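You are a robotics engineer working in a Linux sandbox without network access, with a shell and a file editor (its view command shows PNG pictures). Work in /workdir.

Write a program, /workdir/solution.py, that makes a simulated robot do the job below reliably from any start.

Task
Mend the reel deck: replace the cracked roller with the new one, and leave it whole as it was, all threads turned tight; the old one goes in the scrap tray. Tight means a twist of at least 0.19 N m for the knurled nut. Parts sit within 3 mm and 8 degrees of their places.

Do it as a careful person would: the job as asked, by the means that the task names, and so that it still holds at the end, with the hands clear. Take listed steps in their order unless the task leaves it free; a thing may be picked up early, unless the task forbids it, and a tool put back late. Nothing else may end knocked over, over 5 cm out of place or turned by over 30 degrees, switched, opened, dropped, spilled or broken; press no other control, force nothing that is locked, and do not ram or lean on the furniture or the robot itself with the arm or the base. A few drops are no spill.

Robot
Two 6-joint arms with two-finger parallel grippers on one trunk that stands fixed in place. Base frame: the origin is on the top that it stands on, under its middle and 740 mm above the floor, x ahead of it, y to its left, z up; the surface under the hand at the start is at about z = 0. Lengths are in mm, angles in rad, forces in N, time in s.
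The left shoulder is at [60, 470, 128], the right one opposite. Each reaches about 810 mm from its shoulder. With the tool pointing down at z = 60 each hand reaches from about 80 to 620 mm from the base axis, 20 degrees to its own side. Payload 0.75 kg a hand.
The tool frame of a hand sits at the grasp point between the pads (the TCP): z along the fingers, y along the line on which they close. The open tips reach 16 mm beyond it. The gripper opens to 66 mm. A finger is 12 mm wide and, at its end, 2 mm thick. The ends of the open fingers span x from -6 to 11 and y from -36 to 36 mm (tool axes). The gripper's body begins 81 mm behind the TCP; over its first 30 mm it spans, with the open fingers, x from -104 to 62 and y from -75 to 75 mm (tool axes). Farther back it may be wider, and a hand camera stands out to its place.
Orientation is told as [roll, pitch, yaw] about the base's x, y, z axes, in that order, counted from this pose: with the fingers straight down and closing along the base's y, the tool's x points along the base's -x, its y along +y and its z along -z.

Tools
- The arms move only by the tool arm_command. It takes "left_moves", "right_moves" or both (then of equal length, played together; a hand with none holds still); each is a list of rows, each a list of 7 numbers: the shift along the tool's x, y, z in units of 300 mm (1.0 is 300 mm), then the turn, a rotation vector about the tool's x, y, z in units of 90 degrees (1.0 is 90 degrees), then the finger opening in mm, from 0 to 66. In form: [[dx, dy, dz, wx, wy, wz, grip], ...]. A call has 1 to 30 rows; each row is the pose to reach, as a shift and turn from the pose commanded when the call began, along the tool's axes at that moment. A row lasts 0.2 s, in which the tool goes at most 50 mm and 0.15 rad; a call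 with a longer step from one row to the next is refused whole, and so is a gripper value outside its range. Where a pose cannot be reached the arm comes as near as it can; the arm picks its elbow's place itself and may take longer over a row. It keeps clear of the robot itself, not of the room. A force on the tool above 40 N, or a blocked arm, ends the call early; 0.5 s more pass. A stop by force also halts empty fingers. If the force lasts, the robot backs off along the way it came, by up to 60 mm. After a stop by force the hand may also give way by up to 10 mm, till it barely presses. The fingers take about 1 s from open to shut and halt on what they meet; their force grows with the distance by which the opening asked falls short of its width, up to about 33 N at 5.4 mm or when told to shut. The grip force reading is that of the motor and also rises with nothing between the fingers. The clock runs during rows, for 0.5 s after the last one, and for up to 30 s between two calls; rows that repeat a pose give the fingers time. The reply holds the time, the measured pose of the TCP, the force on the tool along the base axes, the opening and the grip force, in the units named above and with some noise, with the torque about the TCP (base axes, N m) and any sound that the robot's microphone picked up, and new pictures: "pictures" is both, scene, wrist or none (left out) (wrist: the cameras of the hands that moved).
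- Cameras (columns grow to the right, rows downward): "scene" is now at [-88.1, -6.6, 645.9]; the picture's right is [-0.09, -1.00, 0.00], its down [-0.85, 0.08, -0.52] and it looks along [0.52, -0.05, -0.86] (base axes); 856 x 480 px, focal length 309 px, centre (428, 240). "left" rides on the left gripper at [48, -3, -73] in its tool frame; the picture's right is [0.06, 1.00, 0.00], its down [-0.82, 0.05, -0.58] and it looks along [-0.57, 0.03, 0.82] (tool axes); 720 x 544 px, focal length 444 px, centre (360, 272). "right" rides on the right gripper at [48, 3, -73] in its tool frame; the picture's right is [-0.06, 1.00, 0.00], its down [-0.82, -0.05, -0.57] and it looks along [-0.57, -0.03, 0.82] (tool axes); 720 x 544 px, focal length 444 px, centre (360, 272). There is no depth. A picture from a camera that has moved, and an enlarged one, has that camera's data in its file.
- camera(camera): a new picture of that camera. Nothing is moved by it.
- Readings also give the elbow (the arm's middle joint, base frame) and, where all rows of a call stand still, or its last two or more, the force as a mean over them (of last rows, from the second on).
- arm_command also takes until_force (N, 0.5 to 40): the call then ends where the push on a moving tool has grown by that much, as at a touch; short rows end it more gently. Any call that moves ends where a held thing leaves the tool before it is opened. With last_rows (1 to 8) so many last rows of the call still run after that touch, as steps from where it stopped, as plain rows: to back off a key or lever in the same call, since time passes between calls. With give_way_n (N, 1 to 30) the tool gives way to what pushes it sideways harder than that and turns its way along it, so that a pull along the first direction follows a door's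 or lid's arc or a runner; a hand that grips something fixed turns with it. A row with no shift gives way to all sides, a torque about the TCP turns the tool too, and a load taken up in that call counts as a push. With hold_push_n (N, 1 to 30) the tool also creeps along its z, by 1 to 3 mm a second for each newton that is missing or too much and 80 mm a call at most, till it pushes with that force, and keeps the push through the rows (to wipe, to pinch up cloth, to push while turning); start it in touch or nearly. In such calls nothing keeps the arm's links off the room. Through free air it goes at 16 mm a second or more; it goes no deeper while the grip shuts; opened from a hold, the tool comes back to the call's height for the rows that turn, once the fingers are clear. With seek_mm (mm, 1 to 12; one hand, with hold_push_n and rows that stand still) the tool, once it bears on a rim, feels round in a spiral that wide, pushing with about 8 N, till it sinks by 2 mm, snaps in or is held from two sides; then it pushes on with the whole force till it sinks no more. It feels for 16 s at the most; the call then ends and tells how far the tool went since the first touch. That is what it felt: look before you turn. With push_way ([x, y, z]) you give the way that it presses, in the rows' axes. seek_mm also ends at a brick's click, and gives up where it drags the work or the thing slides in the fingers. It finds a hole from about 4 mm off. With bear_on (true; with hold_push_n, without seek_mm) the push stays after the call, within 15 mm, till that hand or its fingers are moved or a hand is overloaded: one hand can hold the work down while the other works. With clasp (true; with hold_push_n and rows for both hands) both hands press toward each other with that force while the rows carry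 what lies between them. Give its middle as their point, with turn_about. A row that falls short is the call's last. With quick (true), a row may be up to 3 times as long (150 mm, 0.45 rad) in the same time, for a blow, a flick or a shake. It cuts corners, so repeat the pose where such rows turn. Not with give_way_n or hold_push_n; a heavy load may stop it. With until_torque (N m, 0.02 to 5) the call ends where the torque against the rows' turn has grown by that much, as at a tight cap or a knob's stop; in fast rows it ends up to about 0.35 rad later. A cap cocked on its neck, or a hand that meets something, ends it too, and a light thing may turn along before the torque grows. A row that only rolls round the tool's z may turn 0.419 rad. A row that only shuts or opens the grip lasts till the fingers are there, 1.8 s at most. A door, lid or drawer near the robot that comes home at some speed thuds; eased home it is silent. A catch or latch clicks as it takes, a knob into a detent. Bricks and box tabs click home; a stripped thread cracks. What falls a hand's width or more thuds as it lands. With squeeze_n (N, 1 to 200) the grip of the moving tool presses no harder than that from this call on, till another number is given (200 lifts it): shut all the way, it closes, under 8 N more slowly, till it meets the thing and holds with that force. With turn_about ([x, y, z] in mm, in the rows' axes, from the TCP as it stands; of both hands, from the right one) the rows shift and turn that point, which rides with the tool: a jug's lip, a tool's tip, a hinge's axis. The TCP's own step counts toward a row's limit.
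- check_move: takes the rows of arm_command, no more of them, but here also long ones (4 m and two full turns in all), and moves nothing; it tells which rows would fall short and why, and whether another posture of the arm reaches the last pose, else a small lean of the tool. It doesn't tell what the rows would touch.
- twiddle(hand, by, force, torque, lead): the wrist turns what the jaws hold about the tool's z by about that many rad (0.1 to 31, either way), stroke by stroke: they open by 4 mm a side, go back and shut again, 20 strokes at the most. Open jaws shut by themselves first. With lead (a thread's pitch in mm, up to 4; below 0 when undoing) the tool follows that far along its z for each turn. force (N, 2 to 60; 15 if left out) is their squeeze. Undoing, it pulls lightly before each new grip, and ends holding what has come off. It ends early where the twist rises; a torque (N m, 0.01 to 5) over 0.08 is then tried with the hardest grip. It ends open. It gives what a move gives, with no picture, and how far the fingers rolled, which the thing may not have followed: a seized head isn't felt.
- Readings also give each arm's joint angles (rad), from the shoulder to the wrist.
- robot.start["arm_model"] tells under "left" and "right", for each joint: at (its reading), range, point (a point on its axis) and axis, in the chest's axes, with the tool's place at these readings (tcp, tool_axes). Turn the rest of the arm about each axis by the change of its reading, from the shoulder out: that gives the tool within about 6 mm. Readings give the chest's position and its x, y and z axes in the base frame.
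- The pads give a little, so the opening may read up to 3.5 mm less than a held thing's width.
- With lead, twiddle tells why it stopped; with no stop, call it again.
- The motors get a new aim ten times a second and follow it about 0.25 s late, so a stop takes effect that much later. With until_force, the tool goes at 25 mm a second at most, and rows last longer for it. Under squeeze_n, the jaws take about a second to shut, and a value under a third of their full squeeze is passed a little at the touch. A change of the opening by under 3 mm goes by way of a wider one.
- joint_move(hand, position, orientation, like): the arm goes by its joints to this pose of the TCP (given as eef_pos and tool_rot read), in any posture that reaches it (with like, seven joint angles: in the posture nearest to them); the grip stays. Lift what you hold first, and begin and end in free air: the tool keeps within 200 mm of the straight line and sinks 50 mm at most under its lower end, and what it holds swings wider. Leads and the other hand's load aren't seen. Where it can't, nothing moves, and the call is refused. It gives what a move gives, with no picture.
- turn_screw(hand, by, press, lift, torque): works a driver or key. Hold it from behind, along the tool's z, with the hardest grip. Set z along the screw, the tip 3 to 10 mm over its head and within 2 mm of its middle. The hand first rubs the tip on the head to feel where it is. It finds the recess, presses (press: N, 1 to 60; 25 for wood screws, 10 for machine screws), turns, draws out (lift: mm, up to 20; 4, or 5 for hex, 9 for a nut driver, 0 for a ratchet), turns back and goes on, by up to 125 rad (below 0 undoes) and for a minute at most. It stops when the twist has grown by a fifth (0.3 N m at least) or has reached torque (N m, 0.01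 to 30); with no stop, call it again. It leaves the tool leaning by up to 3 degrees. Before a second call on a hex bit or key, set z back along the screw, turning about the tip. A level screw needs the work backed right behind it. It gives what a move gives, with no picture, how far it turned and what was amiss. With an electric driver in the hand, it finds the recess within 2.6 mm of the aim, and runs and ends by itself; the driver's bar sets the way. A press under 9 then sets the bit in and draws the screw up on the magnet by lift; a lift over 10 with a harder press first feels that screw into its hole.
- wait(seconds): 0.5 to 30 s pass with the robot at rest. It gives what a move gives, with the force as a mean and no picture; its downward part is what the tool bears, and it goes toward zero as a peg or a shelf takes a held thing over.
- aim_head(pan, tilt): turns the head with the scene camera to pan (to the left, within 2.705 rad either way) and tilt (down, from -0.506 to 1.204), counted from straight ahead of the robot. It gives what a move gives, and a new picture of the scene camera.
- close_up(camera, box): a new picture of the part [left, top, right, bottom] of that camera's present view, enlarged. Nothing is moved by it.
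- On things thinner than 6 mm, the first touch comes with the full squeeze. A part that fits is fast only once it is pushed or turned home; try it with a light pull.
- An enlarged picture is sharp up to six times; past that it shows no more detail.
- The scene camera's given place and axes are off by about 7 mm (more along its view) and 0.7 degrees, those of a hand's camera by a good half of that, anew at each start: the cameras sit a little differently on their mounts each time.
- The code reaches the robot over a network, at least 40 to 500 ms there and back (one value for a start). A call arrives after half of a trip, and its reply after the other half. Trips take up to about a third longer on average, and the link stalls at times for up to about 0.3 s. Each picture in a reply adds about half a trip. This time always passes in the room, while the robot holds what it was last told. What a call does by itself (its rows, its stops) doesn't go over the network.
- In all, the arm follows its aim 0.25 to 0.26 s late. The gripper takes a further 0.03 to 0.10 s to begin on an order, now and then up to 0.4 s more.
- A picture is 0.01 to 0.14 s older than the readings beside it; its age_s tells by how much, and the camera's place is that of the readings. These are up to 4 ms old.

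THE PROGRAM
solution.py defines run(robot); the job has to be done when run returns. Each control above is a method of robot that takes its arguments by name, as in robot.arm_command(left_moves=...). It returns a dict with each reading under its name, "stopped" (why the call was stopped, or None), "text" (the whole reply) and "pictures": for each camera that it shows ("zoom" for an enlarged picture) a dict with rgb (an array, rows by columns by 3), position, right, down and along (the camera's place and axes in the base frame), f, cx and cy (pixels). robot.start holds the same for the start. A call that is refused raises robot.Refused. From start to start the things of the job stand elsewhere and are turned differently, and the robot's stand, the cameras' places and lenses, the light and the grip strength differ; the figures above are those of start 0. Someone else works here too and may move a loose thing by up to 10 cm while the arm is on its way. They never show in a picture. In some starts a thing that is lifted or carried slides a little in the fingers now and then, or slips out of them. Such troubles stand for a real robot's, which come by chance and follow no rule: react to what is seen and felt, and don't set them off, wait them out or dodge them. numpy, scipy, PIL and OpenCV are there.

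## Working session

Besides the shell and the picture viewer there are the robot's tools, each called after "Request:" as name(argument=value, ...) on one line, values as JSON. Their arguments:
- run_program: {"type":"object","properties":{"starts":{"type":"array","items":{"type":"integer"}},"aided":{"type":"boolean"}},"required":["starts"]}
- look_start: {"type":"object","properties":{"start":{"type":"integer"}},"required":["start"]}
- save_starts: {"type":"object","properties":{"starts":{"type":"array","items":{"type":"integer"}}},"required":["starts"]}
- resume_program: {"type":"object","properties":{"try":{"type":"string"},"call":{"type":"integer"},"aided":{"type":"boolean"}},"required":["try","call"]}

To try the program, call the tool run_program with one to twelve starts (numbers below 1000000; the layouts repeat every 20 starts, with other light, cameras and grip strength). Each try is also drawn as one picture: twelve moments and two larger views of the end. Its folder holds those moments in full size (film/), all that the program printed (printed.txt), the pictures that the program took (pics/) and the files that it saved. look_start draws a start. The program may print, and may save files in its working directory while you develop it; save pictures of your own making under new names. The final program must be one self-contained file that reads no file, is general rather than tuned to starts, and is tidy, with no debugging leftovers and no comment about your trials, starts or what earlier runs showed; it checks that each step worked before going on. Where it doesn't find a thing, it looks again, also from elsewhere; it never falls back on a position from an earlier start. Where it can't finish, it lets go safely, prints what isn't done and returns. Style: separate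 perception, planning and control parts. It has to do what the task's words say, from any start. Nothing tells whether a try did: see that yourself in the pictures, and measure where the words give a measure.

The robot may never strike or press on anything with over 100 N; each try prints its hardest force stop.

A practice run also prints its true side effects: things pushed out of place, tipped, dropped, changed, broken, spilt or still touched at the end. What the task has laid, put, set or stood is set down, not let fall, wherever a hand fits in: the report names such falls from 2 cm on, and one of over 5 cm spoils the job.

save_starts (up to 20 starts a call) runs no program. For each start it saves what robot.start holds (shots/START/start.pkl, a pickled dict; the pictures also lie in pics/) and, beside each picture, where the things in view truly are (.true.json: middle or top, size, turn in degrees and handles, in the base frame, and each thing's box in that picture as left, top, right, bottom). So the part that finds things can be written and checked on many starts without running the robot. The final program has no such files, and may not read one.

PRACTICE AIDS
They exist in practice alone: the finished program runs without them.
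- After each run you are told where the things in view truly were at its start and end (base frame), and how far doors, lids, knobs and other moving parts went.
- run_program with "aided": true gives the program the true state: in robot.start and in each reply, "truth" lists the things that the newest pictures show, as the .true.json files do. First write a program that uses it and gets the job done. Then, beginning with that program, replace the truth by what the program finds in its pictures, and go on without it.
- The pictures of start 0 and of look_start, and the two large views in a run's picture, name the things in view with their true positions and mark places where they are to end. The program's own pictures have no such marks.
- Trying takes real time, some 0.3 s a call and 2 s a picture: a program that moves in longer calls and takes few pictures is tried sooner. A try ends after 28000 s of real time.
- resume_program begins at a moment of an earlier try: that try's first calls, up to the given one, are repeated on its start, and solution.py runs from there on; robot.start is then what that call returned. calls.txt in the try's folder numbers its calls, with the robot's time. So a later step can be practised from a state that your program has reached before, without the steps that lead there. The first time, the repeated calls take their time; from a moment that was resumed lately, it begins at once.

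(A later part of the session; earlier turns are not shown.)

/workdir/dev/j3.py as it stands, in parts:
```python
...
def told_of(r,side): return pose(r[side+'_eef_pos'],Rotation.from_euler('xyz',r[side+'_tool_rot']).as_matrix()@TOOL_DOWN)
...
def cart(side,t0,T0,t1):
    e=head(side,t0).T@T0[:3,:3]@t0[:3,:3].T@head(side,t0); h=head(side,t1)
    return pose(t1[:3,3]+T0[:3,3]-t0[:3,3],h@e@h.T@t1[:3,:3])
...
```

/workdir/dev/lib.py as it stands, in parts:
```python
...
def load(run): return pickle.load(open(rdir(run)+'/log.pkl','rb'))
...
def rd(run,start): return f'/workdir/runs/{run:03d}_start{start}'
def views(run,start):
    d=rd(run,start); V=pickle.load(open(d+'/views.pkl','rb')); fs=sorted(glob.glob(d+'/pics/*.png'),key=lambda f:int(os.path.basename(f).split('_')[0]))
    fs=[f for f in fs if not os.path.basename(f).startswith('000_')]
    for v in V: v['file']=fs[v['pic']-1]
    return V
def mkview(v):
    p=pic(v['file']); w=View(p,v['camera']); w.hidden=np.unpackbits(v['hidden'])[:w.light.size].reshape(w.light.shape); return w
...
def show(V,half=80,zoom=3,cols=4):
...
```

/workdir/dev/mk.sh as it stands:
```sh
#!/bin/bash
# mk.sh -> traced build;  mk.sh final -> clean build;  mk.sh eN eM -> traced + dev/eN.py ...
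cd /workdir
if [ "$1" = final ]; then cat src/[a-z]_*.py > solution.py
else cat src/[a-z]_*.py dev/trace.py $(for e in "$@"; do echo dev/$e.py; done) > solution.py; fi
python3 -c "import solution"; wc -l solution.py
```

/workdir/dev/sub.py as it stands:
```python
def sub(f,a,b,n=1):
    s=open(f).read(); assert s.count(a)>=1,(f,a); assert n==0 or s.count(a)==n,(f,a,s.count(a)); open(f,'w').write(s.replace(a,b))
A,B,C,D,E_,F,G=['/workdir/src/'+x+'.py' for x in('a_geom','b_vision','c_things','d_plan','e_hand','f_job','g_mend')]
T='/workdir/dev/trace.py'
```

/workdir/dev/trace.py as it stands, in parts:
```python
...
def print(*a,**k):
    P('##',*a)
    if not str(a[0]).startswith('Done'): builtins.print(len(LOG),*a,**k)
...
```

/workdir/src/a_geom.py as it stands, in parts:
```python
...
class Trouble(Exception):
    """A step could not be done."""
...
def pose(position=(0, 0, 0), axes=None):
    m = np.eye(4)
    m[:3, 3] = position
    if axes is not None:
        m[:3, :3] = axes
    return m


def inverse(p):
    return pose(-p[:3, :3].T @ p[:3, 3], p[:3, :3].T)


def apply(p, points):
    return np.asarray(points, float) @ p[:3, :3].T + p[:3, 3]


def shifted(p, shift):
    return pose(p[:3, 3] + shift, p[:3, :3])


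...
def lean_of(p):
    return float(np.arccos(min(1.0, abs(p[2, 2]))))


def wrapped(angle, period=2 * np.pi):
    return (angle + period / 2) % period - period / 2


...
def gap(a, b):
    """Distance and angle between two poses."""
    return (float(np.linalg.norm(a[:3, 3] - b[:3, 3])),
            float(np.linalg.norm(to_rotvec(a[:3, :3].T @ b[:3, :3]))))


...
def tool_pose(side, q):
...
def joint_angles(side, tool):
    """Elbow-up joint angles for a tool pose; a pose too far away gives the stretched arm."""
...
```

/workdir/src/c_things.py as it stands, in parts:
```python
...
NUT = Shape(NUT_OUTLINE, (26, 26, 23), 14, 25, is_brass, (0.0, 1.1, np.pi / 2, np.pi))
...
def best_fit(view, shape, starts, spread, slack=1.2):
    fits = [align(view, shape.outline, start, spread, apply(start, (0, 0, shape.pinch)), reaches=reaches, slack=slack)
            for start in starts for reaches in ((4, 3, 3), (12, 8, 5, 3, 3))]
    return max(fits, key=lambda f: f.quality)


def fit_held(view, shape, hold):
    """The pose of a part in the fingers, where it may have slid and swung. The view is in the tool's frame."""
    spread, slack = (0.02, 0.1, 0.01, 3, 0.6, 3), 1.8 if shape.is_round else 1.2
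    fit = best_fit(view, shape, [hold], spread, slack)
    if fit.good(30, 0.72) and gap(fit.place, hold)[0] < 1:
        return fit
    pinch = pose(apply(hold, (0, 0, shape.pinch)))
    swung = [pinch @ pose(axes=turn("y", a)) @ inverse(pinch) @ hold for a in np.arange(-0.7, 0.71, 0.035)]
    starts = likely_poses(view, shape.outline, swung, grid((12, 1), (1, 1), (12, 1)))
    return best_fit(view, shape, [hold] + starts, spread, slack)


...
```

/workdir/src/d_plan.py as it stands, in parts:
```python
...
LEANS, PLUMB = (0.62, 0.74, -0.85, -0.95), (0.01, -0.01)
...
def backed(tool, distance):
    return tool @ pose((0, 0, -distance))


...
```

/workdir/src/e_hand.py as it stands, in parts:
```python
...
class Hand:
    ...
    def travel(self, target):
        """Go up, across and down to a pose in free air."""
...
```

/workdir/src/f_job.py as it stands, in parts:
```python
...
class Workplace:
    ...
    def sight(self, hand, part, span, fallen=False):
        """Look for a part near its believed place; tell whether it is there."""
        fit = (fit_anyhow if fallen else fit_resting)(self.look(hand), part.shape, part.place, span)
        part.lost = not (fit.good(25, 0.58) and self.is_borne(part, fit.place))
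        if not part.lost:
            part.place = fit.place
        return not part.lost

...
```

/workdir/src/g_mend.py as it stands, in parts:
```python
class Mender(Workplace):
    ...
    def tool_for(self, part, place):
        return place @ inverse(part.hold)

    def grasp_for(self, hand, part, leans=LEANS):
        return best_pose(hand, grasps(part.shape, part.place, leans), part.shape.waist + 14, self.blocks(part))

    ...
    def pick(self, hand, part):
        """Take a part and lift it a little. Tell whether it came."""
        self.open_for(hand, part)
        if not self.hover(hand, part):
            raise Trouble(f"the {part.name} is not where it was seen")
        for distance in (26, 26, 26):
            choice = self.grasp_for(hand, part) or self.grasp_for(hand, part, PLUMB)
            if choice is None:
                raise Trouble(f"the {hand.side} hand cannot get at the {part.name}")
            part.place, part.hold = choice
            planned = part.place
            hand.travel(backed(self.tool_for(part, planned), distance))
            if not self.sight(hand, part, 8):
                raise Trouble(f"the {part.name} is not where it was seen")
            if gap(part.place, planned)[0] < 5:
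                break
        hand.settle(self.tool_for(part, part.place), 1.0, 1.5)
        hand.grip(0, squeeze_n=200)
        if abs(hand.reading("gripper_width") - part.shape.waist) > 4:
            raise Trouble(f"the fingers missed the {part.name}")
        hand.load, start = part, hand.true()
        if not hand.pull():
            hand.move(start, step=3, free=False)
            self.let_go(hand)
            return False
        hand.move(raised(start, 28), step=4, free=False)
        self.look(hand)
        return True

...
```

```bash
cd /workdir && cat > dev/j4.py <<'EOF'
exec(open('/workdir/dev/j3.py').read().split('DATA={}')[0])
DATA=pickle.load(open('/workdir/dev/j3.pkl','rb'))
def hyb(side,t0,T0,t1):
    dq=wrapped(joint_angles(side,pose(t0[:3,3],T0[:3,:3]))-joint_angles(side,t0))
    return shifted(tool_pose(side,joint_angles(side,t1)+dq),T0[:3,3]-t0[:3,3])
def hyb2(side,t0,T0,t1):
    p=hyb(side,t0,T0,t1); c=cart(side,t0,T0,t1)
    return pose(c[:3,3],p[:3,:3])
for name,f in (('cart',cart),('joint',joint),('hyb',hyb),('hyb2',hyb2)):
    near=[];far=[];allp=[]
    for start,seq in DATA.items():
        for side,s in seq.items():
            for (t0,T0,_),(t1,T1,_) in zip(s,s[1:]):
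                p=f(side,t0,T0,t1); e=np.r_[(p-T1)[:3,3],np.degrees(gap(p,T1)[1])]
                (near if gap(t0,t1)[0]<25 else far).append(e)
            for (t0,T0,_),(t1,T1,_) in itertools.combinations(s,2):
                if gap(t0,t1)[0]>70: p=f(side,t0,T0,t1); allp.append(np.r_[(p-T1)[:3,3],np.degrees(gap(p,T1)[1])])
    for n,a in (('near',near),('far',far),('all>70',allp)):
        a=np.abs(a); print(name,n,len(a),'median',np.median(a,0),'p90',np.percentile(a,90,0),'max',a.max(0))
# run 15: sights
side='right'; d=rd(15,9); S=pickle.load(open(d+'/snaps.pkl','rb'))[0]; L=pickle.load(open(d+'/log.pkl','rb')); V=views(15,9)
deck=S['deck']; mount=S['hands'][side]['mount']; ref=None
tdeck=[t for x in L if 'truth' in x[3] for t in x[3]['truth'] if t['name']=='portable reel deck'][0]['centre']; print(deck[:3,3],tdeck)
for v in V:
    if not v['file'].endswith('right.png'): continue
    rs=[x[3] for x in L if x[0]<=v['call']]; r=[x for x in rs if 'left_eef_pos' in x][-1]; t=told_of(r,side)
    if v['fn']=='fit_deck': ref=(t,deck@inverse(v['place'])@v['camera']@inverse(mount)); continue
    if v['fn']=='fit_held': local=v['place']
    else: local=mount@inverse(v['camera'])@v['place']
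    T=[np.array(x['centre']) for x in rs[-1]['truth'] if x['name']=='knurled nut']
    out=[]
    for f in (cart,joint,hyb):
        c=apply(inverse(deck)@f(side,*ref,t)@local,(0,0,11.5))+(*tdeck[:2],0)
        out.append(min((c-x for x in T),key=np.linalg.norm).round(1))
    print(v['pic'],v['fn'],f"{np.degrees(lean_of(t)):.0f}",*out)
EOF
python3 dev/j4.py
```

```text
cart near 187 median [0.15 0.15 0.18 0.1 ] p90 [0.38 0.34 0.43 0.22] max [0.75 1.46 1.06 0.75]
cart far 187 median [0.22 0.25 0.29 0.24] p90 [0.7  0.81 0.9  0.59] max [1.61 4.35 2.32 1.46]
cart all>70 846 median [0.6  0.72 0.7  0.51] p90 [1.67 1.76 1.83 0.91] max [2.85 3.41 2.59 1.58]
joint near 187 median [0.17 0.15 0.16 0.09] p90 [0.39 0.4  0.53 0.18] max [1.13 1.75 1.44 0.75]
joint far 187 median [0.3  0.45 0.29 0.13] p90 [1.25 1.69 1.36 0.44] max [3.5  5.4  5.97 1.4 ]
joint all>70 846 median [1.15 1.25 1.15 0.42] p90 [3.21 3.68 3.85 0.85] max [5.66 7.63 7.28 1.54]
hyb near 187 median [0.14 0.16 0.18 0.09] p90 [0.37 0.39 0.43 0.18] max [0.96 1.35 1.07 0.72]
hyb far 187 median [0.3  0.36 0.25 0.13] p90 [0.95 1.31 1.14 0.43] max [3.21 4.34 3.39 1.36]
hyb all>70 846 median [0.76 0.94 1.19 0.42] p90 [1.7  2.28 2.23 0.83] max [4.09 4.74 3.88 1.55]
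hyb2 near 187 median [0.15 0.15 0.18 0.09] p90 [0.38 0.34 0.43 0.18] max [0.75 1.46 1.06 0.72]
hyb2 far 187 median [0.22 0.25 0.29 0.13] p90 [0.7  0.81 0.9  0.43] max [1.61 4.35 2.32 1.36]
hyb2 all>70 846 median [0.6  0.72 0.7  0.42] p90 [1.67 1.76 1.83 0.83] max [2.85 3.41 2.59 1.55]
[373.63 -24.63   0.  ] [370.0, -30.0, 52.0]
5 fit_resting 3 [  0.2   1.  -10.6] [ 2.7  1.2 -9.8] [  0.1  -1.2 -12. ]
5 fit_anyhow 3 [-0.2  1.  -0.5] [2.4 1.2 0.3] [-0.2 -1.2 -1.9]
6 fit_resting 3 [-0.1  1.6 -1.7] [ 2.7  1.4 -1. ] [-0.4 -0.7 -2.9]
6 fit_anyhow 3 [-0.1  1.6 -1.7] [ 2.7  1.4 -1. ] [-0.4 -0.7 -2.9]
7 fit_resting 38 [6.4 7.1 5.7] [ 3.4  0.1 -0. ] [-3.1  0.5 -0.8]
8 fit_resting 37 [7.6 6.  3.6] [ 3.4  1.2 -0.1] [-3.2 -0.  -2.9]
9 fit_held 37 [6.5 5.  3.2] [ 3.8  1.  -0.4] [-2.5 -0.3 -3. ]
11 fit_held 52 [12.7 -9.6  0. ] [-3.1  2.4  1.8] [ 7.8 -2.7  0.4]
12 fit_resting 56 [ 16.6 -12.3   2.1] [-3.7  1.   0.8] [10.1 -2.1 -0.1]
12 fit_anyhow 56 [ 13.1 -12.7   2.5] [-7.1  0.3  1.4] [ 6.7 -2.8  0.5]
13 fit_resting 3 [-0.8  1.  -2.4] [1.1 1.2 0.8] [ 1.7 -2.7 -5. ]
13 fit_anyhow 3 [-1.3  0.3  0.9] [0.6 0.6 4. ] [ 1.3 -3.4 -1.7]
14 fit_resting 39 [-0.5  6.9  3.6] [ 1.9 -0.8 -1.4] [-0.8 -3.3 -1.2]
15 fit_resting 52 [-1.4  9.   6.2] [ 0.  -1.2 -0.5] [-3.2 -2.4  1.5]
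16 fit_held 53 [0.2 7.3 7.4] [ 1.3 -1.3  0.4] [-1.6 -3.1  2. ]
18 fit_held 43 [-2.2 -2.7  2.8] [-1.2 -2.9 -1.6] [ 1.8 -5.6  1.1]
19 fit_resting 22 [-2.  -0.3  0. ] [-1.1  0.5 -1.6] [ 1.6 -3.2 -1.6]
19 fit_anyhow 22 [-1.8 -1.2  0.4] [-0.9 -0.4 -1.2] [ 1.7 -4.  -1.2]
20 fit_resting 3 [ 1.3 -0.9 -1.9] [ 0.3  1.  -0.3] [ 2.9 -3.4 -3.7]
20 fit_anyhow 3 [ 1.2 -0.5 -1.8] [ 0.2  1.3 -0.2] [ 2.8 -3.1 -3.6]
21 fit_resting 2 [ 1.5 -0.9 -1.2] [-0.1  1.6 -0.1] [ 2.5 -3.2 -2.5]
22 fit_held 3 [ 0.7 -1.  -0.2] [-0.4  1.4  0.8] [ 2.1 -3.4 -1.5]
24 fit_held 4 [-1.6  1.5  0.1] [3.4 1.  3.7] [ 1.7 -2.6 -2.9]
25 fit_resting 4 [-2.3  2.4 -1.6] [2.8 0.8 2.5] [ 1.2 -2.2 -5. ]
25 fit_anyhow 4 [-2.3  2.4 -1.6] [2.8 0.8 2.5] [ 1.2 -2.2 -5. ]
```

```bash
cd /workdir && cat > dev/j5.py <<'EOF'
exec(open('/workdir/dev/lib.py').read())
V=[v for v in views(15,9) if v['fn']=='fit_held']
for v in V:
    w=mkview(v); hold=v['args'][1]; sp=(0.02,0.1,0.01,3,0.6,3)
    a=best_fit(w,NUT,[hold],sp,1.8)
    sw=lambda h:round(np.degrees(np.arctan2(h[0,2],-h[2,2])),1)
    print(v['pic'],'hold',sw(hold),'stay',sw(a.place),a.found,a.shown,'logged',sw(v['place']),v['found'],v['shown'])
show(V,cols=3,half=90,zoom=3)
EOF
python3 dev/j5.py
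```

```text
9 hold -144.5 stay -145.4 54 89 logged -145.4 54 89
11 hold -145.4 stay -149.4 49 72 logged -149.4 49 72
16 hold 39.4 stay 41.6 46 62 logged 41.6 46 62
18 hold 41.6 stay 35.4 39 55 logged 20.1 39 52
22 hold 0.0 stay 0.4 56 60 logged 0.4 56 60
24 hold 0.4 stay 0.7 45 59 logged 0.7 45 59
```

View /workdir/view/a.png

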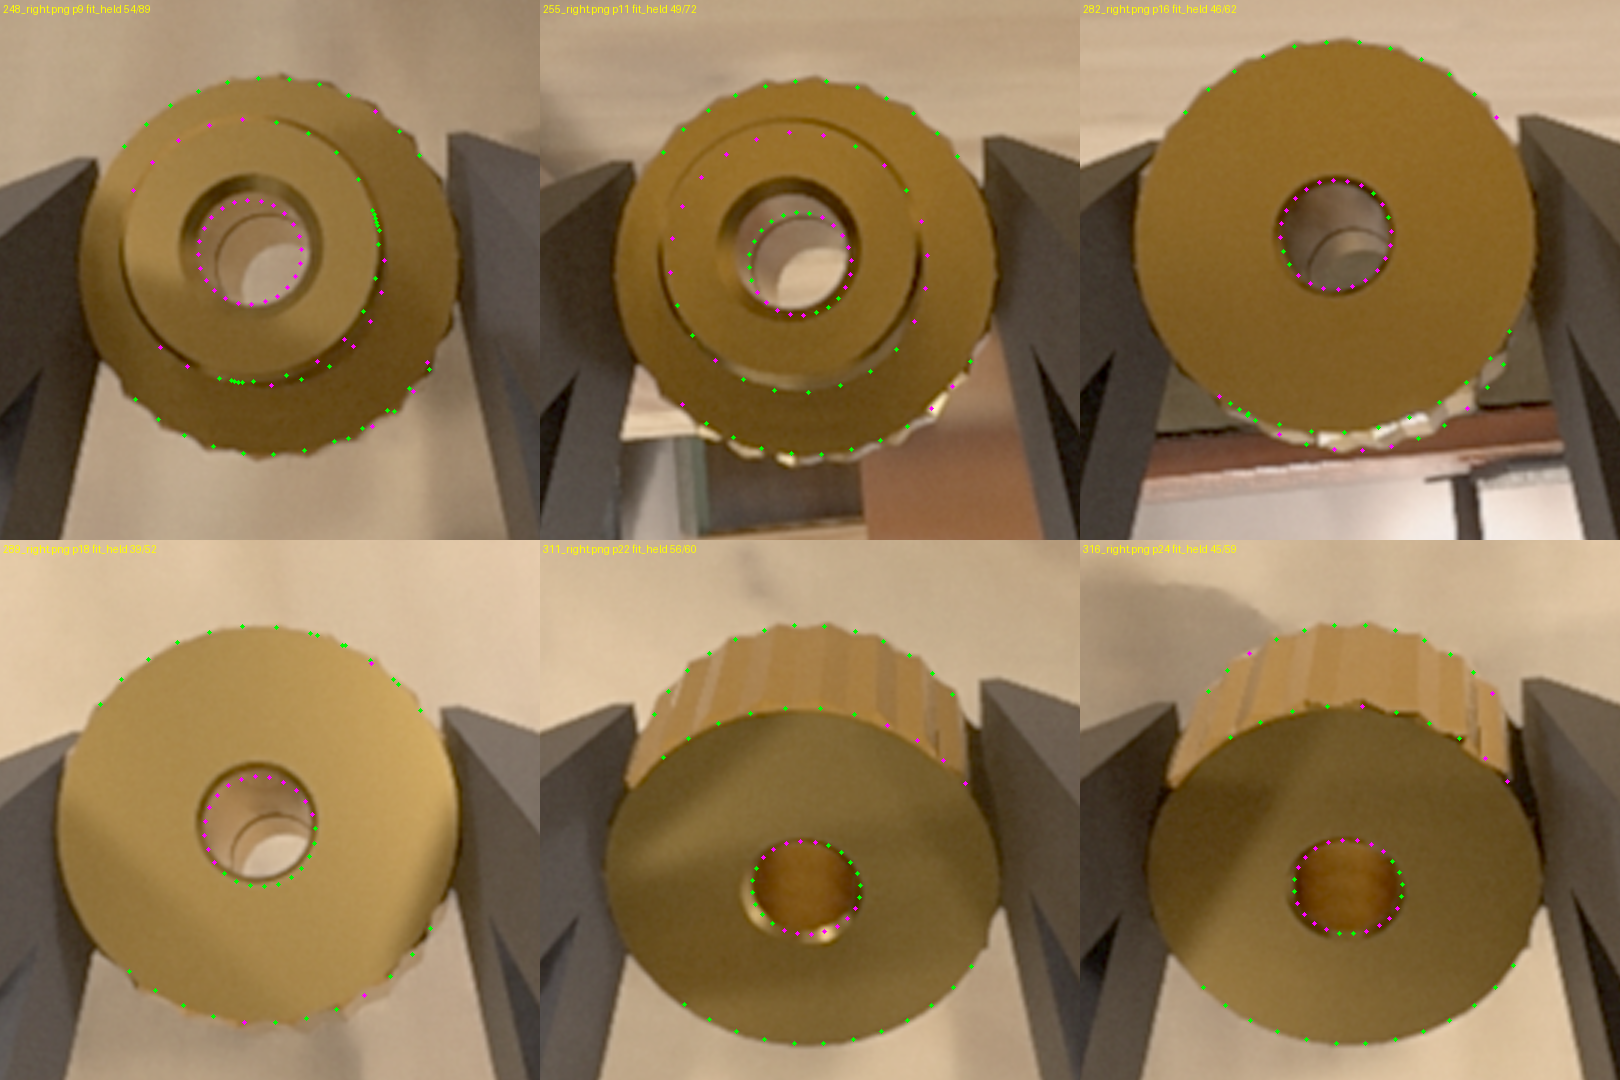

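```bash
cd /workdir && python3 - <<'EOF'
exec(open('dev/sub.py').read())
sub(C,'''    return best_fit(view, shape, [hold] + starts, spread, slack)
''','''    moved = best_fit(view, shape, starts, spread, slack)
    return moved if moved.quality > fit.quality + 4 * (gap(moved.place, hold)[1] > 0.2) else fit
''')
sub(G,'''        for distance in (26, 26, 26):
            choice = self.grasp_for(hand, part) or self.grasp_for(hand, part, PLUMB)
            if choice is None:
                raise Trouble(f"the {hand.side} hand cannot get at the {part.name}")
            part.place, part.hold = choice
            planned = part.place
            hand.travel(backed(self.tool_for(part, planned), distance))
            if not self.sight(hand, part, 8):
                raise Trouble(f"the {part.name} is not where it was seen")
            if gap(part.place, planned)[0] < 5:
                break
''','''        choice = self.grasp_for(hand, part) or self.grasp_for(hand, part, PLUMB)
        if choice is None:
            raise Trouble(f"the {hand.side} hand cannot get at the {part.name}")
        part.place, part.hold = choice
        for _ in range(3):
            tool = self.tool_for(part, part.place)
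            hand.travel(backed(tool, 26 + 10 * lean_of(tool)))
            if not self.sight(hand, part, 8 + 10 * lean_of(tool)):
                raise Trouble(f"the {part.name} is not where it was seen")
            if gap(self.tool_for(part, part.place), tool)[0] < 5:
                break
''')
EOF
grep -n "def fit_resting" -A8 src/c_things.py
```

```text
180:def fit_resting(view, shape, guess, span):
181-    """The pose of a part that rests within `span` of the guess, turned about as the guess is."""
182-    turns = [0.0] if shape.is_round else np.arange(-span, span + 1, 2) / 100
183-    places = [pose(guess[:3, 3], turn("z", a) @ guess[:3, :3]) for a in turns]
184-    shifts = grid((span, 1), (span, 1), (span * 0.6, 2))
185-    return best_fit(view, shape, [guess] + likely_poses(view, shape.outline, places, shifts), (0.02, 0.02, 0.02, 4, 4, 4))
186-
187-
188-def fit_cover(view, guess):
```

```bash
cd /workdir && dev/mk.sh && mkdir -p backup/src_016 && cp src/*.py backup/src_016/
```

```text
1602 solution.py
```

Request:
run_program(starts=[1,3,5,8,9,13,14,15,16,17,18,19], aided=true)

```text
start 1: the program ran to its end; ended at 1047 s after 714 calls; force stops 0; side effects: none; picture: runs/016_start1/film.png
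truly, at the start (base frame, mm): new roller middle [362.0, -173.0, 20.0], turned -120.0 degrees; head cover middle [328.0, 20.0, 94.0], turned -90.0 degrees; knurled nut middle [328.0, 95.0, 104.0], turned -90.0 degrees; knurled nut middle [328.0, -55.0, 104.0], turned -90.0 degrees; scrap tray inside top [405.0, 362.0, 4.0], turned -100.0 degrees; portable reel deck middle [370.0, 20.0, 52.0], turned -90.0 degrees; spares board middle [359.0, -292.0, 6.0], turned -82.0 degrees; scrap tray middle [405.0, 362.0, 15.0], turned -100.0 degrees; reel deck leaflet middle [645.0, 98.0, 133.0], turned -88.0 degrees
truly, at the end (base frame, mm): head cover middle [328.0, 19.0, 93.0], turned -90.0 degrees; knurled nut middle [328.0, 95.0, 104.0], turned 94.0 degrees; knurled nut middle [328.0, -55.0, 104.0], turned 31.0 degrees; cracked roller middle [414.0, 364.0, 13.0], turned -122.0 degrees; scrap tray inside top [405.0, 361.0, 4.0], turned -100.0 degrees; spares board middle [359.0, -292.0, 6.0], turned -82.0 degrees; scrap tray middle [405.0, 361.0, 15.0], turned -100.0 degrees; film viewer plug middle [197.0, -635.0, 215.0], turned 90.0 degrees; film viewer cord middle [214.0, -702.0, 134.0]; film viewer take-up reel middle [312.0, -729.0, 260.0], turned to 0.0 degrees (shut 0.0, open 360.0); portable reel deck middle [370.0, 20.0, 52.0], turned -90.0 degrees
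truly, parts that move: film viewer take-up reel turns from 0 (shut) to 360 (open) degrees: 0 at the start, 0 to 0 on the way, 0 at the end
383 the right nut is not where it was seen; trying again

start 3: the program ran to its end; ended at 906 s after 570 calls; force stops 0; side effects: none; picture: runs/016_start3/film.png
truly, at the start (base frame, mm): new roller middle [231.0, -276.0, 20.0], turned -26.0 degrees; head cover middle [328.0, 20.0, 94.0], turned -90.0 degrees; knurled nut middle [328.0, 95.0, 104.0], turned -90.0 degrees; knurled nut middle [328.0, -55.0, 104.0], turned -90.0 degrees; scrap tray inside top [437.0, 302.0, 4.0], turned -76.0 degrees; portable reel deck middle [370.0, 20.0, 52.0], turned -90.0 degrees; spares board middle [328.0, -284.0, 6.0], turned -86.0 degrees; scrap tray middle [437.0, 302.0, 15.0], turned -76.0 degrees; reel deck leaflet middle [662.0, -12.0, 133.0], turned -95.0 degrees
truly, at the end (base frame, mm): head cover middle [329.0, 19.0, 93.0], turned -90.0 degrees; knurled nut middle [328.0, 95.0, 104.0], turned 97.0 degrees; knurled nut middle [328.0, -55.0, 104.0], turned 95.0 degrees; cracked roller middle [446.0, 311.0, 13.0], turned -125.0 degrees; scrap tray inside top [437.0, 302.0, 4.0], turned -76.0 degrees; spares board middle [328.0, -284.0, 6.0], turned -86.0 degrees; scrap tray middle [437.0, 302.0, 15.0], turned -76.0 degrees; film viewer plug middle [197.0, -635.0, 215.0], turned 90.0 degrees; film viewer cord middle [214.0, -702.0, 134.0]; film viewer take-up reel middle [312.0, -729.0, 260.0], turned to 0.0 degrees (shut 0.0, open 360.0); portable reel deck middle [370.0, 20.0, 52.0], turned -90.0 degrees
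truly, parts that move: film viewer take-up reel turns from 0 (shut) to 360 (open) degrees: 0 at the start, 0 to 0 on the way, 0 at the end

start 5: the program ran to its end; ended at 428 s after 194 calls; force stops 0; side effects: none; picture: runs/016_start5/film.png
truly, at the start (base frame, mm): new roller middle [227.0, -334.0, 20.0], turned -54.0 degrees; head cover middle [278.0, 20.0, 94.0], turned -90.0 degrees; knurled nut middle [278.0, 95.0, 104.0], turned -90.0 degrees; knurled nut middle [278.0, -55.0, 104.0], turned -90.0 degrees; scrap tray inside top [349.0, 305.0, 4.0], turned -85.0 degrees; portable reel deck middle [320.0, 20.0, 52.0], turned -90.0 degrees; scrap tray middle [349.0, 305.0, 15.0], turned -85.0 degrees; spares board middle [296.0, -310.0, 6.0], turned -95.0 degrees; reel deck leaflet middle [600.0, 144.0, 133.0], turned -86.0 degrees
truly, at the end (base frame, mm): new roller middle [227.0, -334.0, 20.0], turned -54.0 degrees; head cover middle [278.0, 20.0, 94.0], turned -90.0 degrees; knurled nut middle [278.0, -55.0, 104.0], turned -90.0 degrees; scrap tray inside top [349.0, 305.0, 4.0], turned -85.0 degrees; scrap tray middle [349.0, 305.0, 15.0], turned -85.0 degrees; spares board middle [296.0, -310.0, 6.0], turned -95.0 degrees; portable reel deck middle [320.0, 20.0, 52.0], turned -90.0 degrees; film viewer cord middle [164.0, -702.0, 134.0]; reel deck leaflet middle [600.0, 144.0, 133.0], turned -86.0 degrees
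85 the left nut slipped out of the fingers; trying again
104 the left nut was not found; trying again
127 the left nut was not found; trying again
149 neither hand can get at the left nut; trying again
194 Stopped: the left nut was not found. Not done: take off the left nut, take off the right nut, take off the cover, put the cracked roller in the scrap tray, fit the new roller, fit the cover, fit and tighten the right nut, fit and tighten the left nut, bring the hands clear.

start 8: the program ran to its end; ended at 963 s after 581 calls; force stops 0; side effects: none; picture: runs/016_start8/film.png
truly, at the start (base frame, mm): new roller middle [297.0, -315.0, 20.0], turned -28.0 degrees; head cover middle [278.0, -80.0, 94.0], turned -90.0 degrees; knurled nut middle [278.0, -5.0, 104.0], turned -90.0 degrees; knurled nut middle [278.0, -155.0, 104.0], turned -90.0 degrees; scrap tray inside top [359.0, 234.0, 4.0], turned -95.0 degrees; portable reel deck middle [320.0, -80.0, 52.0], turned -90.0 degrees; scrap tray middle [359.0, 234.0, 15.0], turned -95.0 degrees; spares board middle [296.0, -394.0, 6.0], turned -97.0 degrees; reel deck leaflet middle [620.0, -66.0, 133.0], turned -85.0 degrees
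truly, at the end (base frame, mm): head cover middle [277.0, -80.0, 93.0], turned -90.0 degrees; knurled nut middle [278.0, -5.0, 104.0], turned 99.0 degrees; knurled nut middle [278.0, -155.0, 104.0], turned 97.0 degrees; cracked roller middle [356.0, 240.0, 13.0], turned -114.0 degrees; scrap tray inside top [359.0, 233.0, 4.0], turned -95.0 degrees; spares board middle [296.0, -394.0, 6.0], turned -97.0 degrees; scrap tray middle [359.0, 233.0, 15.0], turned -95.0 degrees; portable reel deck middle [320.0, -80.0, 52.0], turned -90.0 degrees

start 9: the program ran to its end; ended at 753 s after 328 calls; force stops 0; side effects: none; picture: runs/016_start9/film.png
truly, at the start (base frame, mm): new roller middle [336.0, -370.0, 20.0], turned 135.0 degrees; head cover middle [328.0, -30.0, 94.0], turned -90.0 degrees; knurled nut middle [328.0, 45.0, 104.0], turned -90.0 degrees; knurled nut middle [328.0, -105.0, 104.0], turned -90.0 degrees; scrap tray inside top [357.0, 312.0, 4.0], turned -58.0 degrees; portable reel deck middle [370.0, -30.0, 52.0], turned -90.0 degrees; reel deck leaflet middle [619.0, 92.0, 133.0], turned -87.0 degrees; spares board middle [340.0, -363.0, 6.0], turned -78.0 degrees; scrap tray middle [357.0, 312.0, 15.0], turned -58.0 degrees
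truly, at the end (base frame, mm): new roller middle [336.0, -370.0, 20.0], turned 135.0 degrees; head cover middle [328.0, -30.0, 94.0], turned -90.0 degrees; knurled nut middle [122.0, 232.0, 12.0], turned 115.0 degrees; knurled nut middle [319.0, -124.0, 75.0], turned -142.0 degrees; scrap tray inside top [357.0, 312.0, 4.0], turned -58.0 degrees; spares board middle [340.0, -363.0, 6.0], turned -78.0 degrees; scrap tray middle [357.0, 312.0, 15.0], turned -58.0 degrees; portable reel deck middle [370.0, -30.0, 52.0], turned -90.0 degrees; reel deck leaflet middle [619.0, 92.0, 133.0], turned -87.0 degrees
187 the right nut slipped out of the fingers; trying again
239 the right nut was not found; trying again
254 the right nut is not where it was seen; trying again
298 neither hand can get at the right nut; trying again
328 Stopped: the right nut is not where it was seen. Not done: take off the right nut, take off the cover, put the cracked roller in the scrap tray, fit the new roller, fit the cover, fit and tighten the right nut, fit and tighten the left nut, bring the hands clear.

start 13: the program ran to its end; ended at 988 s after 649 calls; force stops 0; side effects: none; picture: runs/016_start13/film.png
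truly, at the start (base frame, mm): new roller middle [193.0, -339.0, 20.0], turned -137.0 degrees; head cover middle [278.0, -30.0, 94.0], turned -90.0 degrees; knurled nut middle [278.0, 45.0, 104.0], turned -90.0 degrees; knurled nut middle [278.0, -105.0, 104.0], turned -90.0 degrees; scrap tray inside top [288.0, 300.0, 4.0], turned -95.0 degrees; portable reel deck middle [320.0, -30.0, 52.0], turned -90.0 degrees; spares board middle [293.0, -332.0, 6.0], turned -86.0 degrees; scrap tray middle [288.0, 300.0, 15.0], turned -95.0 degrees; reel deck leaflet middle [620.0, 7.0, 133.0], turned -93.0 degrees
truly, at the end (base frame, mm): head cover middle [278.0, -29.0, 93.0], turned -90.0 degrees; knurled nut middle [278.0, 45.0, 104.0], turned 97.0 degrees; knurled nut middle [278.0, -105.0, 104.0], turned 94.0 degrees; cracked roller middle [292.0, 297.0, 13.0], turned -33.0 degrees; scrap tray inside top [288.0, 297.0, 4.0], turned -95.0 degrees; spares board middle [293.0, -332.0, 6.0], turned -86.0 degrees; scrap tray middle [288.0, 297.0, 15.0], turned -95.0 degrees; portable reel deck middle [320.0, -30.0, 52.0], turned -90.0 degrees; film viewer cord middle [164.0, -752.0, 134.0]
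217 there is no free spot for the cracked roller; trying again
597 the left nut does not run down; trying again

start 14: the program ran to its end; ended at 430 s after 268 calls; force stops 0; side effects: none; picture: runs/016_start14/film.png
truly, at the start (base frame, mm): new roller middle [191.0, -259.0, 20.0], turned 49.0 degrees; head cover middle [278.0, 20.0, 94.0], turned -90.0 degrees; knurled nut middle [278.0, 95.0, 104.0], turned -90.0 degrees; knurled nut middle [278.0, -55.0, 104.0], turned -90.0 degrees; scrap tray inside top [292.0, 355.0, 4.0], turned -59.0 degrees; portable reel deck middle [320.0, 20.0, 52.0], turned -90.0 degrees; scrap tray middle [292.0, 355.0, 15.0], turned -59.0 degrees; spares board middle [276.0, -293.0, 6.0], turned -91.0 degrees; reel deck leaflet middle [573.0, 54.0, 133.0], turned -91.0 degrees
truly, at the end (base frame, mm): new roller middle [191.0, -259.0, 20.0], turned 49.0 degrees; head cover middle [287.0, 347.0, 36.0], turned -32.0 degrees; knurled nut middle [140.0, 240.0, 12.0], turned 104.0 degrees; knurled nut middle [80.0, -238.0, 12.0], turned 124.0 degrees; cracked roller middle [278.0, -5.0, 75.0], turned -90.0 degrees; scrap tray inside top [292.0, 355.0, 4.0], turned -59.0 degrees; scrap tray middle [292.0, 355.0, 15.0], turned -59.0 degrees; spares board middle [276.0, -293.0, 6.0], turned -91.0 degrees; film viewer plug middle [147.0, -635.0, 215.0], turned 90.0 degrees; portable reel deck middle [320.0, 20.0, 52.0], turned -90.0 degrees; film viewer cord middle [164.0, -702.0, 134.0]; reel deck leaflet middle [573.0, 54.0, 133.0], turned -91.0 degrees
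95 the left nut slipped out of the fingers; trying again
205 the right nut slipped out of the fingers; trying again
256 there is no free spot for the cover; trying again
258 there is no free spot for the cover; trying again
259 there is no free spot for the cover; trying again
260 there is no free spot for the cover; trying again
268 Stopped: there is no free spot for the cover. Not done: take off the cover, put the cracked roller in the scrap tray, fit the new roller, fit the cover, fit and tighten the right nut, fit and tighten the left nut, bring the hands clear.

start 15: the program ran to its end; ended at 864 s after 576 calls; force stops 0; side effects: none; picture: runs/016_start15/film.png
truly, at the start (base frame, mm): new roller middle [235.0, -218.0, 20.0], turned 71.0 degrees; head cover middle [328.0, -30.0, 94.0], turned -90.0 degrees; knurled nut middle [328.0, 45.0, 104.0], turned -90.0 degrees; knurled nut middle [328.0, -105.0, 104.0], turned -90.0 degrees; scrap tray inside top [462.0, 261.0, 4.0], turned -88.0 degrees; portable reel deck middle [370.0, -30.0, 52.0], turned -90.0 degrees; scrap tray middle [462.0, 261.0, 15.0], turned -88.0 degrees; spares board middle [344.0, -346.0, 6.0], turned -95.0 degrees; reel deck leaflet middle [658.0, 10.0, 133.0], turned -92.0 degrees
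truly, at the end (base frame, mm): head cover middle [328.0, -29.0, 93.0], turned -90.0 degrees; knurled nut middle [328.0, 45.0, 104.0], turned 39.0 degrees; knurled nut middle [328.0, -105.0, 104.0], turned 86.0 degrees; cracked roller middle [468.0, 269.0, 13.0], turned -12.0 degrees; scrap tray inside top [463.0, 261.0, 4.0], turned -88.0 degrees; spares board middle [344.0, -346.0, 6.0], turned -95.0 degrees; scrap tray middle [463.0, 261.0, 15.0], turned -88.0 degrees; portable reel deck middle [370.0, -30.0, 52.0], turned -90.0 degrees; film viewer cord middle [214.0, -752.0, 134.0]
167 the right nut slipped out of the fingers; trying again

start 16: the program ran to its end; ended at 918 s after 582 calls; force stops 0; side effects: none; picture: runs/016_start16/film.png
truly, at the start (base frame, mm): new roller middle [329.0, -190.0, 20.0], turned 99.0 degrees; head cover middle [278.0, 20.0, 94.0], turned -90.0 degrees; knurled nut middle [278.0, 95.0, 104.0], turned -90.0 degrees; knurled nut middle [278.0, -55.0, 104.0], turned -90.0 degrees; scrap tray inside top [270.0, 365.0, 4.0], turned -63.0 degrees; portable reel deck middle [320.0, 20.0, 52.0], turned -90.0 degrees; spares board middle [320.0, -292.0, 6.0], turned -86.0 degrees; reel deck leaflet middle [617.0, -88.0, 133.0], turned -89.0 degrees; scrap tray middle [270.0, 365.0, 15.0], turned -63.0 degrees
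truly, at the end (base frame, mm): head cover middle [278.0, 20.0, 93.0], turned -90.0 degrees; knurled nut middle [278.0, 95.0, 104.0], turned 95.0 degrees; knurled nut middle [278.0, -55.0, 104.0], turned 80.0 degrees; cracked roller middle [275.0, 375.0, 13.0], turned -125.0 degrees; scrap tray inside top [272.0, 365.0, 4.0], turned -63.0 degrees; scrap tray middle [272.0, 365.0, 15.0], turned -63.0 degrees; spares board middle [320.0, -292.0, 6.0], turned -86.0 degrees; film viewer plug middle [147.0, -635.0, 215.0], turned 90.0 degrees; film viewer take-up reel middle [262.0, -729.0, 260.0], turned to 0.0 degrees (shut 0.0, open 360.0); film viewer cord middle [164.0, -702.0, 134.0]; portable reel deck middle [320.0, 20.0, 52.0], turned -90.0 degrees; reel deck leaflet middle [617.0, -88.0, 133.0], turned -89.0 degrees
truly, parts that move: film viewer take-up reel turns from 0 (shut) to 360 (open) degrees: 0 at the start, 0 to 0 on the way, 0 at the end

start 17: the program ran to its end; ended at 971 s after 599 calls; force stops 0; side effects: none; picture: runs/016_start17/film.png
truly, at the start (base frame, mm): new roller middle [323.0, -333.0, 20.0], turned -12.0 degrees; head cover middle [328.0, -30.0, 94.0], turned -90.0 degrees; knurled nut middle [328.0, 45.0, 104.0], turned -90.0 degrees; knurled nut middle [328.0, -105.0, 104.0], turned -90.0 degrees; scrap tray inside top [322.0, 318.0, 4.0], turned -59.0 degrees; portable reel deck middle [370.0, -30.0, 52.0], turned -90.0 degrees; spares board middle [373.0, -340.0, 6.0], turned -85.0 degrees; scrap tray middle [322.0, 318.0, 15.0], turned -59.0 degrees; reel deck leaflet middle [664.0, 52.0, 133.0], turned -94.0 degrees
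truly, at the end (base frame, mm): head cover middle [328.0, -30.0, 93.0], turned -90.0 degrees; knurled nut middle [328.0, 45.0, 104.0], turned 93.0 degrees; knurled nut middle [328.0, -105.0, 104.0], turned 99.0 degrees; cracked roller middle [325.0, 322.0, 13.0], turned -12.0 degrees; scrap tray inside top [324.0, 317.0, 4.0], turned -59.0 degrees; scrap tray middle [324.0, 317.0, 15.0], turned -59.0 degrees; spares board middle [373.0, -340.0, 6.0], turned -85.0 degrees; film viewer plug middle [197.0, -685.0, 215.0], turned 90.0 degrees; portable reel deck middle [370.0, -30.0, 52.0], turned -90.0 degrees; film viewer cord middle [214.0, -752.0, 134.0]; film viewer take-up reel middle [312.0, -779.0, 260.0], turned to 0.0 degrees (shut 0.0, open 360.0)
truly, parts that move: film viewer take-up reel turns from 0 (shut) to 360 (open) degrees: 0 at the start, 0 to 0 on the way, 0 at the end

start 18: the program ran to its end; ended at 970 s after 637 calls; force stops 0; side effects: none; picture: runs/016_start18/film.png
truly, at the start (base frame, mm): new roller middle [229.0, -231.0, 20.0], turned 1.0 degrees; head cover middle [328.0, -30.0, 94.0], turned -90.0 degrees; knurled nut middle [328.0, 45.0, 104.0], turned -90.0 degrees; knurled nut middle [328.0, -105.0, 104.0], turned -90.0 degrees; scrap tray inside top [407.0, 300.0, 4.0], turned -85.0 degrees; portable reel deck middle [370.0, -30.0, 52.0], turned -90.0 degrees; spares board middle [338.0, -349.0, 6.0], turned -79.0 degrees; scrap tray middle [407.0, 300.0, 15.0], turned -85.0 degrees; reel deck leaflet middle [659.0, 7.0, 133.0], turned -91.0 degrees
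truly, at the end (base frame, mm): head cover middle [328.0, -30.0, 93.0], turned -90.0 degrees; knurled nut middle [328.0, 45.0, 104.0], turned 99.0 degrees; knurled nut middle [328.0, -105.0, 104.0], turned 98.0 degrees; cracked roller middle [413.0, 304.0, 13.0], turned -12.0 degrees; scrap tray inside top [408.0, 300.0, 4.0], turned -85.0 degrees; spares board middle [338.0, -349.0, 6.0], turned -79.0 degrees; scrap tray middle [408.0, 300.0, 15.0], turned -85.0 degrees; portable reel deck middle [370.0, -30.0, 52.0], turned -90.0 degrees; film viewer cord middle [214.0, -752.0, 134.0]

start 19: the program ran to its end; ended at 1085 s after 671 calls; force stops 0; side effects: none; picture: runs/016_start19/film.png
truly, at the start (base frame, mm): new roller middle [281.0, -373.0, 20.0], turned -95.0 degrees; head cover middle [328.0, -30.0, 94.0], turned -90.0 degrees; knurled nut middle [328.0, 45.0, 104.0], turned -90.0 degrees; knurled nut middle [328.0, -105.0, 104.0], turned -90.0 degrees; scrap tray inside top [405.0, 296.0, 4.0], turned -60.0 degrees; portable reel deck middle [370.0, -30.0, 52.0], turned -90.0 degrees; scrap tray middle [405.0, 296.0, 15.0], turned -60.0 degrees; reel deck leaflet middle [642.0, 33.0, 133.0], turned -85.0 degrees; spares board middle [354.0, -379.0, 6.0], turned -77.0 degrees
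truly, at the end (base frame, mm): head cover middle [328.0, -30.0, 93.0], turned -90.0 degrees; knurled nut middle [328.0, 45.0, 104.0], turned 90.0 degrees; knurled nut middle [328.0, -105.0, 104.0], turned 102.0 degrees; cracked roller middle [407.0, 298.0, 13.0], turned -12.0 degrees; scrap tray inside top [405.0, 296.0, 4.0], turned -60.0 degrees; spares board middle [354.0, -379.0, 6.0], turned -77.0 degrees; scrap tray middle [405.0, 296.0, 15.0], turned -60.0 degrees; film viewer plug middle [197.0, -685.0, 215.0], turned 90.0 degrees; portable reel deck middle [370.0, -30.0, 52.0], turned -90.0 degrees; film viewer cord middle [214.0, -752.0, 134.0]; film viewer take-up reel middle [312.0, -779.0, 260.0], turned to 0.0 degrees (shut 0.0, open 360.0)
truly, parts that move: film viewer take-up reel turns from 0 (shut) to 360 (open) degrees: 0 at the start, 0 to 0 on the way, 0 at the end
```

```bash
cd /workdir; sed -n '/pick left left nut/,$p' runs/016_start5/trace.txt | cut -c1-230 | head -70
```

```text
[73 t141] pick left left nut
[75 t143]   look pic14 tcp [-41.51 75.93 181.82] Fz -7.2 deck 153/163 d[0.34 0.21 0.25] 0.16deg
[75 t143]  sight -> True 78/86 81/85 (6.3s) left nut at [-41.4 75.93 99.77] tilt 2.3 | T [278.0, 95.0, 110.0] err [0.2 0.8 1.3] yaw 122.0 tilt 0
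[77 t152]   look pic15 tcp [-42.81 74.7 152.98] Fz 5.2 deck 146/154 d[-0.3 -0.24 -0.14] 0.17deg
[77 t152]  sight -> True 79/86 left nut at [-41.79 75.87 100.45] tilt 1.8 | T [278.0, 95.0, 110.0] err [-0.1 0.8 1.9] yaw 122.0 tilt 0
[81 t158]  pull -> True Fz -7.8
[83 t160]  look pic16 tcp [-42.21 76.51 152.47] Fz -8.4 deck 101/106 d[-0.01 0.21 0.3 ] 0.07deg held 49/61 [-0.12 0.12 26.05] [-1.7 0.1] w25.1 left nut at [-41.28 76.77 126.44] tilt 1.4 | T [279.0, 96.0, 137.0] err [-0.3 0.5 0.9] 
[83 t160] take left left nut
[83 t160] put_aside left left nut
[84 t160]  set_down left nut [132. 240. 0.] yaw -0.58
[85 t164]   >> arm_command heard: thud
[85 t164]   >> arm_command stopped in row 9 (left hand): the held thing left the tool; the commanded pose is now the measured one
[85 t164] ## the left nut slipped out of the fingers; trying again
[86 t167] snapshot 2 trouble call 86
[86 t167] take left left nut
[86 t167]  search left nut
[89 t171]   candidates -> []
[92 t176]   candidates -> []
[97 t187]   candidates -> []
[101 t193]   candidates -> [array([211., 162., 5.])]
[104 t200]    look pic23 tcp [-93.22 131.44 87.05] Fz 5.2 deck 62/80 d[-1.24 0.52 0.57] 0.55deg
[104 t200]   sight -> False 19/86 33/63 (6.5s) left nut at [-92.98 130.7 5. ] tilt 0.0 | T [278.0, -55.0, 104.0] err [-51. 205.7 -87.5] yaw -90.0 tilt 0
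[104 t200] ## the left nut was not found; trying again
[105 t210] snapshot 3 trouble call 105
[105 t210] take left left nut
[105 t210]  search left nut
[108 t214]   candidates -> []
[111 t219]   candidates -> []
[115 t229]   candidates -> []
[120 t235]   candidates -> [array([209., 162., 5.]), array([357., 159., 5.])]
[123 t244]    look pic30 tcp [-93.45 132.42 86.21] Fz 5.6 deck 44/64 d[1.16 0.48 0.97] 2.08deg
[123 t244]   sight -> False 16/86 33/64 (6.2s) left nut at [-95.67 130.73 5. ] tilt 0.0 | T [278.0, -55.0, 104.0] err [-53.7 205.7 -87.5] yaw -90.0 tilt 0
[127 t257]    look pic31 tcp [ 53.7 127.3 82.23] Fz 4.9 deck 74/93 d[ 0.29 0.54 -2.39] 1.53deg
[127 t257]   sight -> False 10/86 55/88 (6.2s) left nut at [ 52.91 126.66 5. ] tilt 0.0 | T [278.0, -55.0, 104.0] err [ 94.9 201.7 -87.5] yaw -90.0 tilt 0
[127 t257] ## the left nut was not found; trying again
[128 t266] snapshot 4 trouble call 128
[128 t266] take left left nut
[128 t266]  search left nut
[130 t269]   candidates -> []
[134 t276]   candidates -> []
[137 t284]   candidates -> []
[142 t290]   candidates -> [array([206., 163., 5.]), array([353., 162., 5.])]
[145 t299]    look pic38 tcp [-98.36 132.86 87.77] Fz 4.8 deck 45/61 d[-1.2 -0.94 2.84] 1.12deg
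[145 t299]   sight -> False 10/85 38/64 (5.6s) left nut at [-97.77 132.41 5. ] tilt 0.0 | T [278.0, -55.0, 104.0] err [-55.8 207.4 -87.5] yaw -90.0 tilt 0
[149 t311]    look pic39 tcp [ 50.52 131.97 82.09] Fz 7.6 deck 67/79 d[ 0.58 0.99 -2.48] 1.21deg
[149 t311]   sight -> True 12/87 47/77 (6.1s) left nut at [ 59.92 124.36 57.11] tilt 104.1 | T [278.0, -55.0, 104.0] err [101.9 210.5 -49.7] yaw -90.0 tilt 0
[149 t311] ## neither hand can get at the left nut; trying again
[150 t320] snapshot 5 trouble call 150
[150 t320] take left left nut
[150 t320]  search left nut
[152 t323]   candidates -> []
[155 t329]   candidates -> []
[158 t337]   candidates -> []
[161 t344]   candidates -> []
[166 t348]   candidates -> [array([225., 152., 5.]), array([273., 145., 5.])]
[169 t358]    look pic47 tcp [-80.63 119.69 86.81] Fz 5.4 deck 71/81 d[-0.54 -1.41 -0.28] 0.32deg
[169 t358]   sight -> False 6/86 37/64 (6.0s) left nut at [-79.78 121.37 5. ] tilt 0.0 | T [278.0, -55.0, 104.0] err [-37.8 196.4 -87.5] yaw -90.0 tilt 0
[173 t370]    look pic48 tcp [-30.01 113.46 88.18] Fz 9.3 deck 63/76 d[ 0.37 -0.14 0.48] 0.32deg
[173 t370]   sight -> False 8/86 52/83 (6.4s) left nut at [-31.22 113.45 5. ] tilt 0.0 | T [278.0, -55.0, 104.0] err [ 10.8 188.5 -87.5] yaw -90.0 tilt 0
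[180 t384]   candidates -> [array([549., -22., 5.]), array([ 530., -276., 5.])]
[184 t398]   look pic52 tcp [-78.53 -63.07 184.71] Fz -7.0 deck 232/238 d[-11.23 10.4 -0.59] 2.78deg
[187 t405]    look pic53 tcp [ 221.55 -308.63 83.61] Fz 4.0
[187 t405]   sight -> False 0/85 0/85 (6.3s) left nut at [ 222.55 -309.31 5. ] tilt 0.0 | T [278.0, -55.0, 104.0] err [ 264.5 -234.3 -87.5] yaw -90.0 tilt 0
[193 t422]   candidates -> [array([554., 38., 5.])]
[193 t422] snapshot 6 trouble call 193
[193 t422] snapshot 7 trouble call 193
[194 t428] ## Stopped: the left nut was not found. Not done: take off the left nut, take off the right nut, take off the cover, put the cracked roller in the scrap tray, fit the new roller, fit the cover, fit and tighten the right
```

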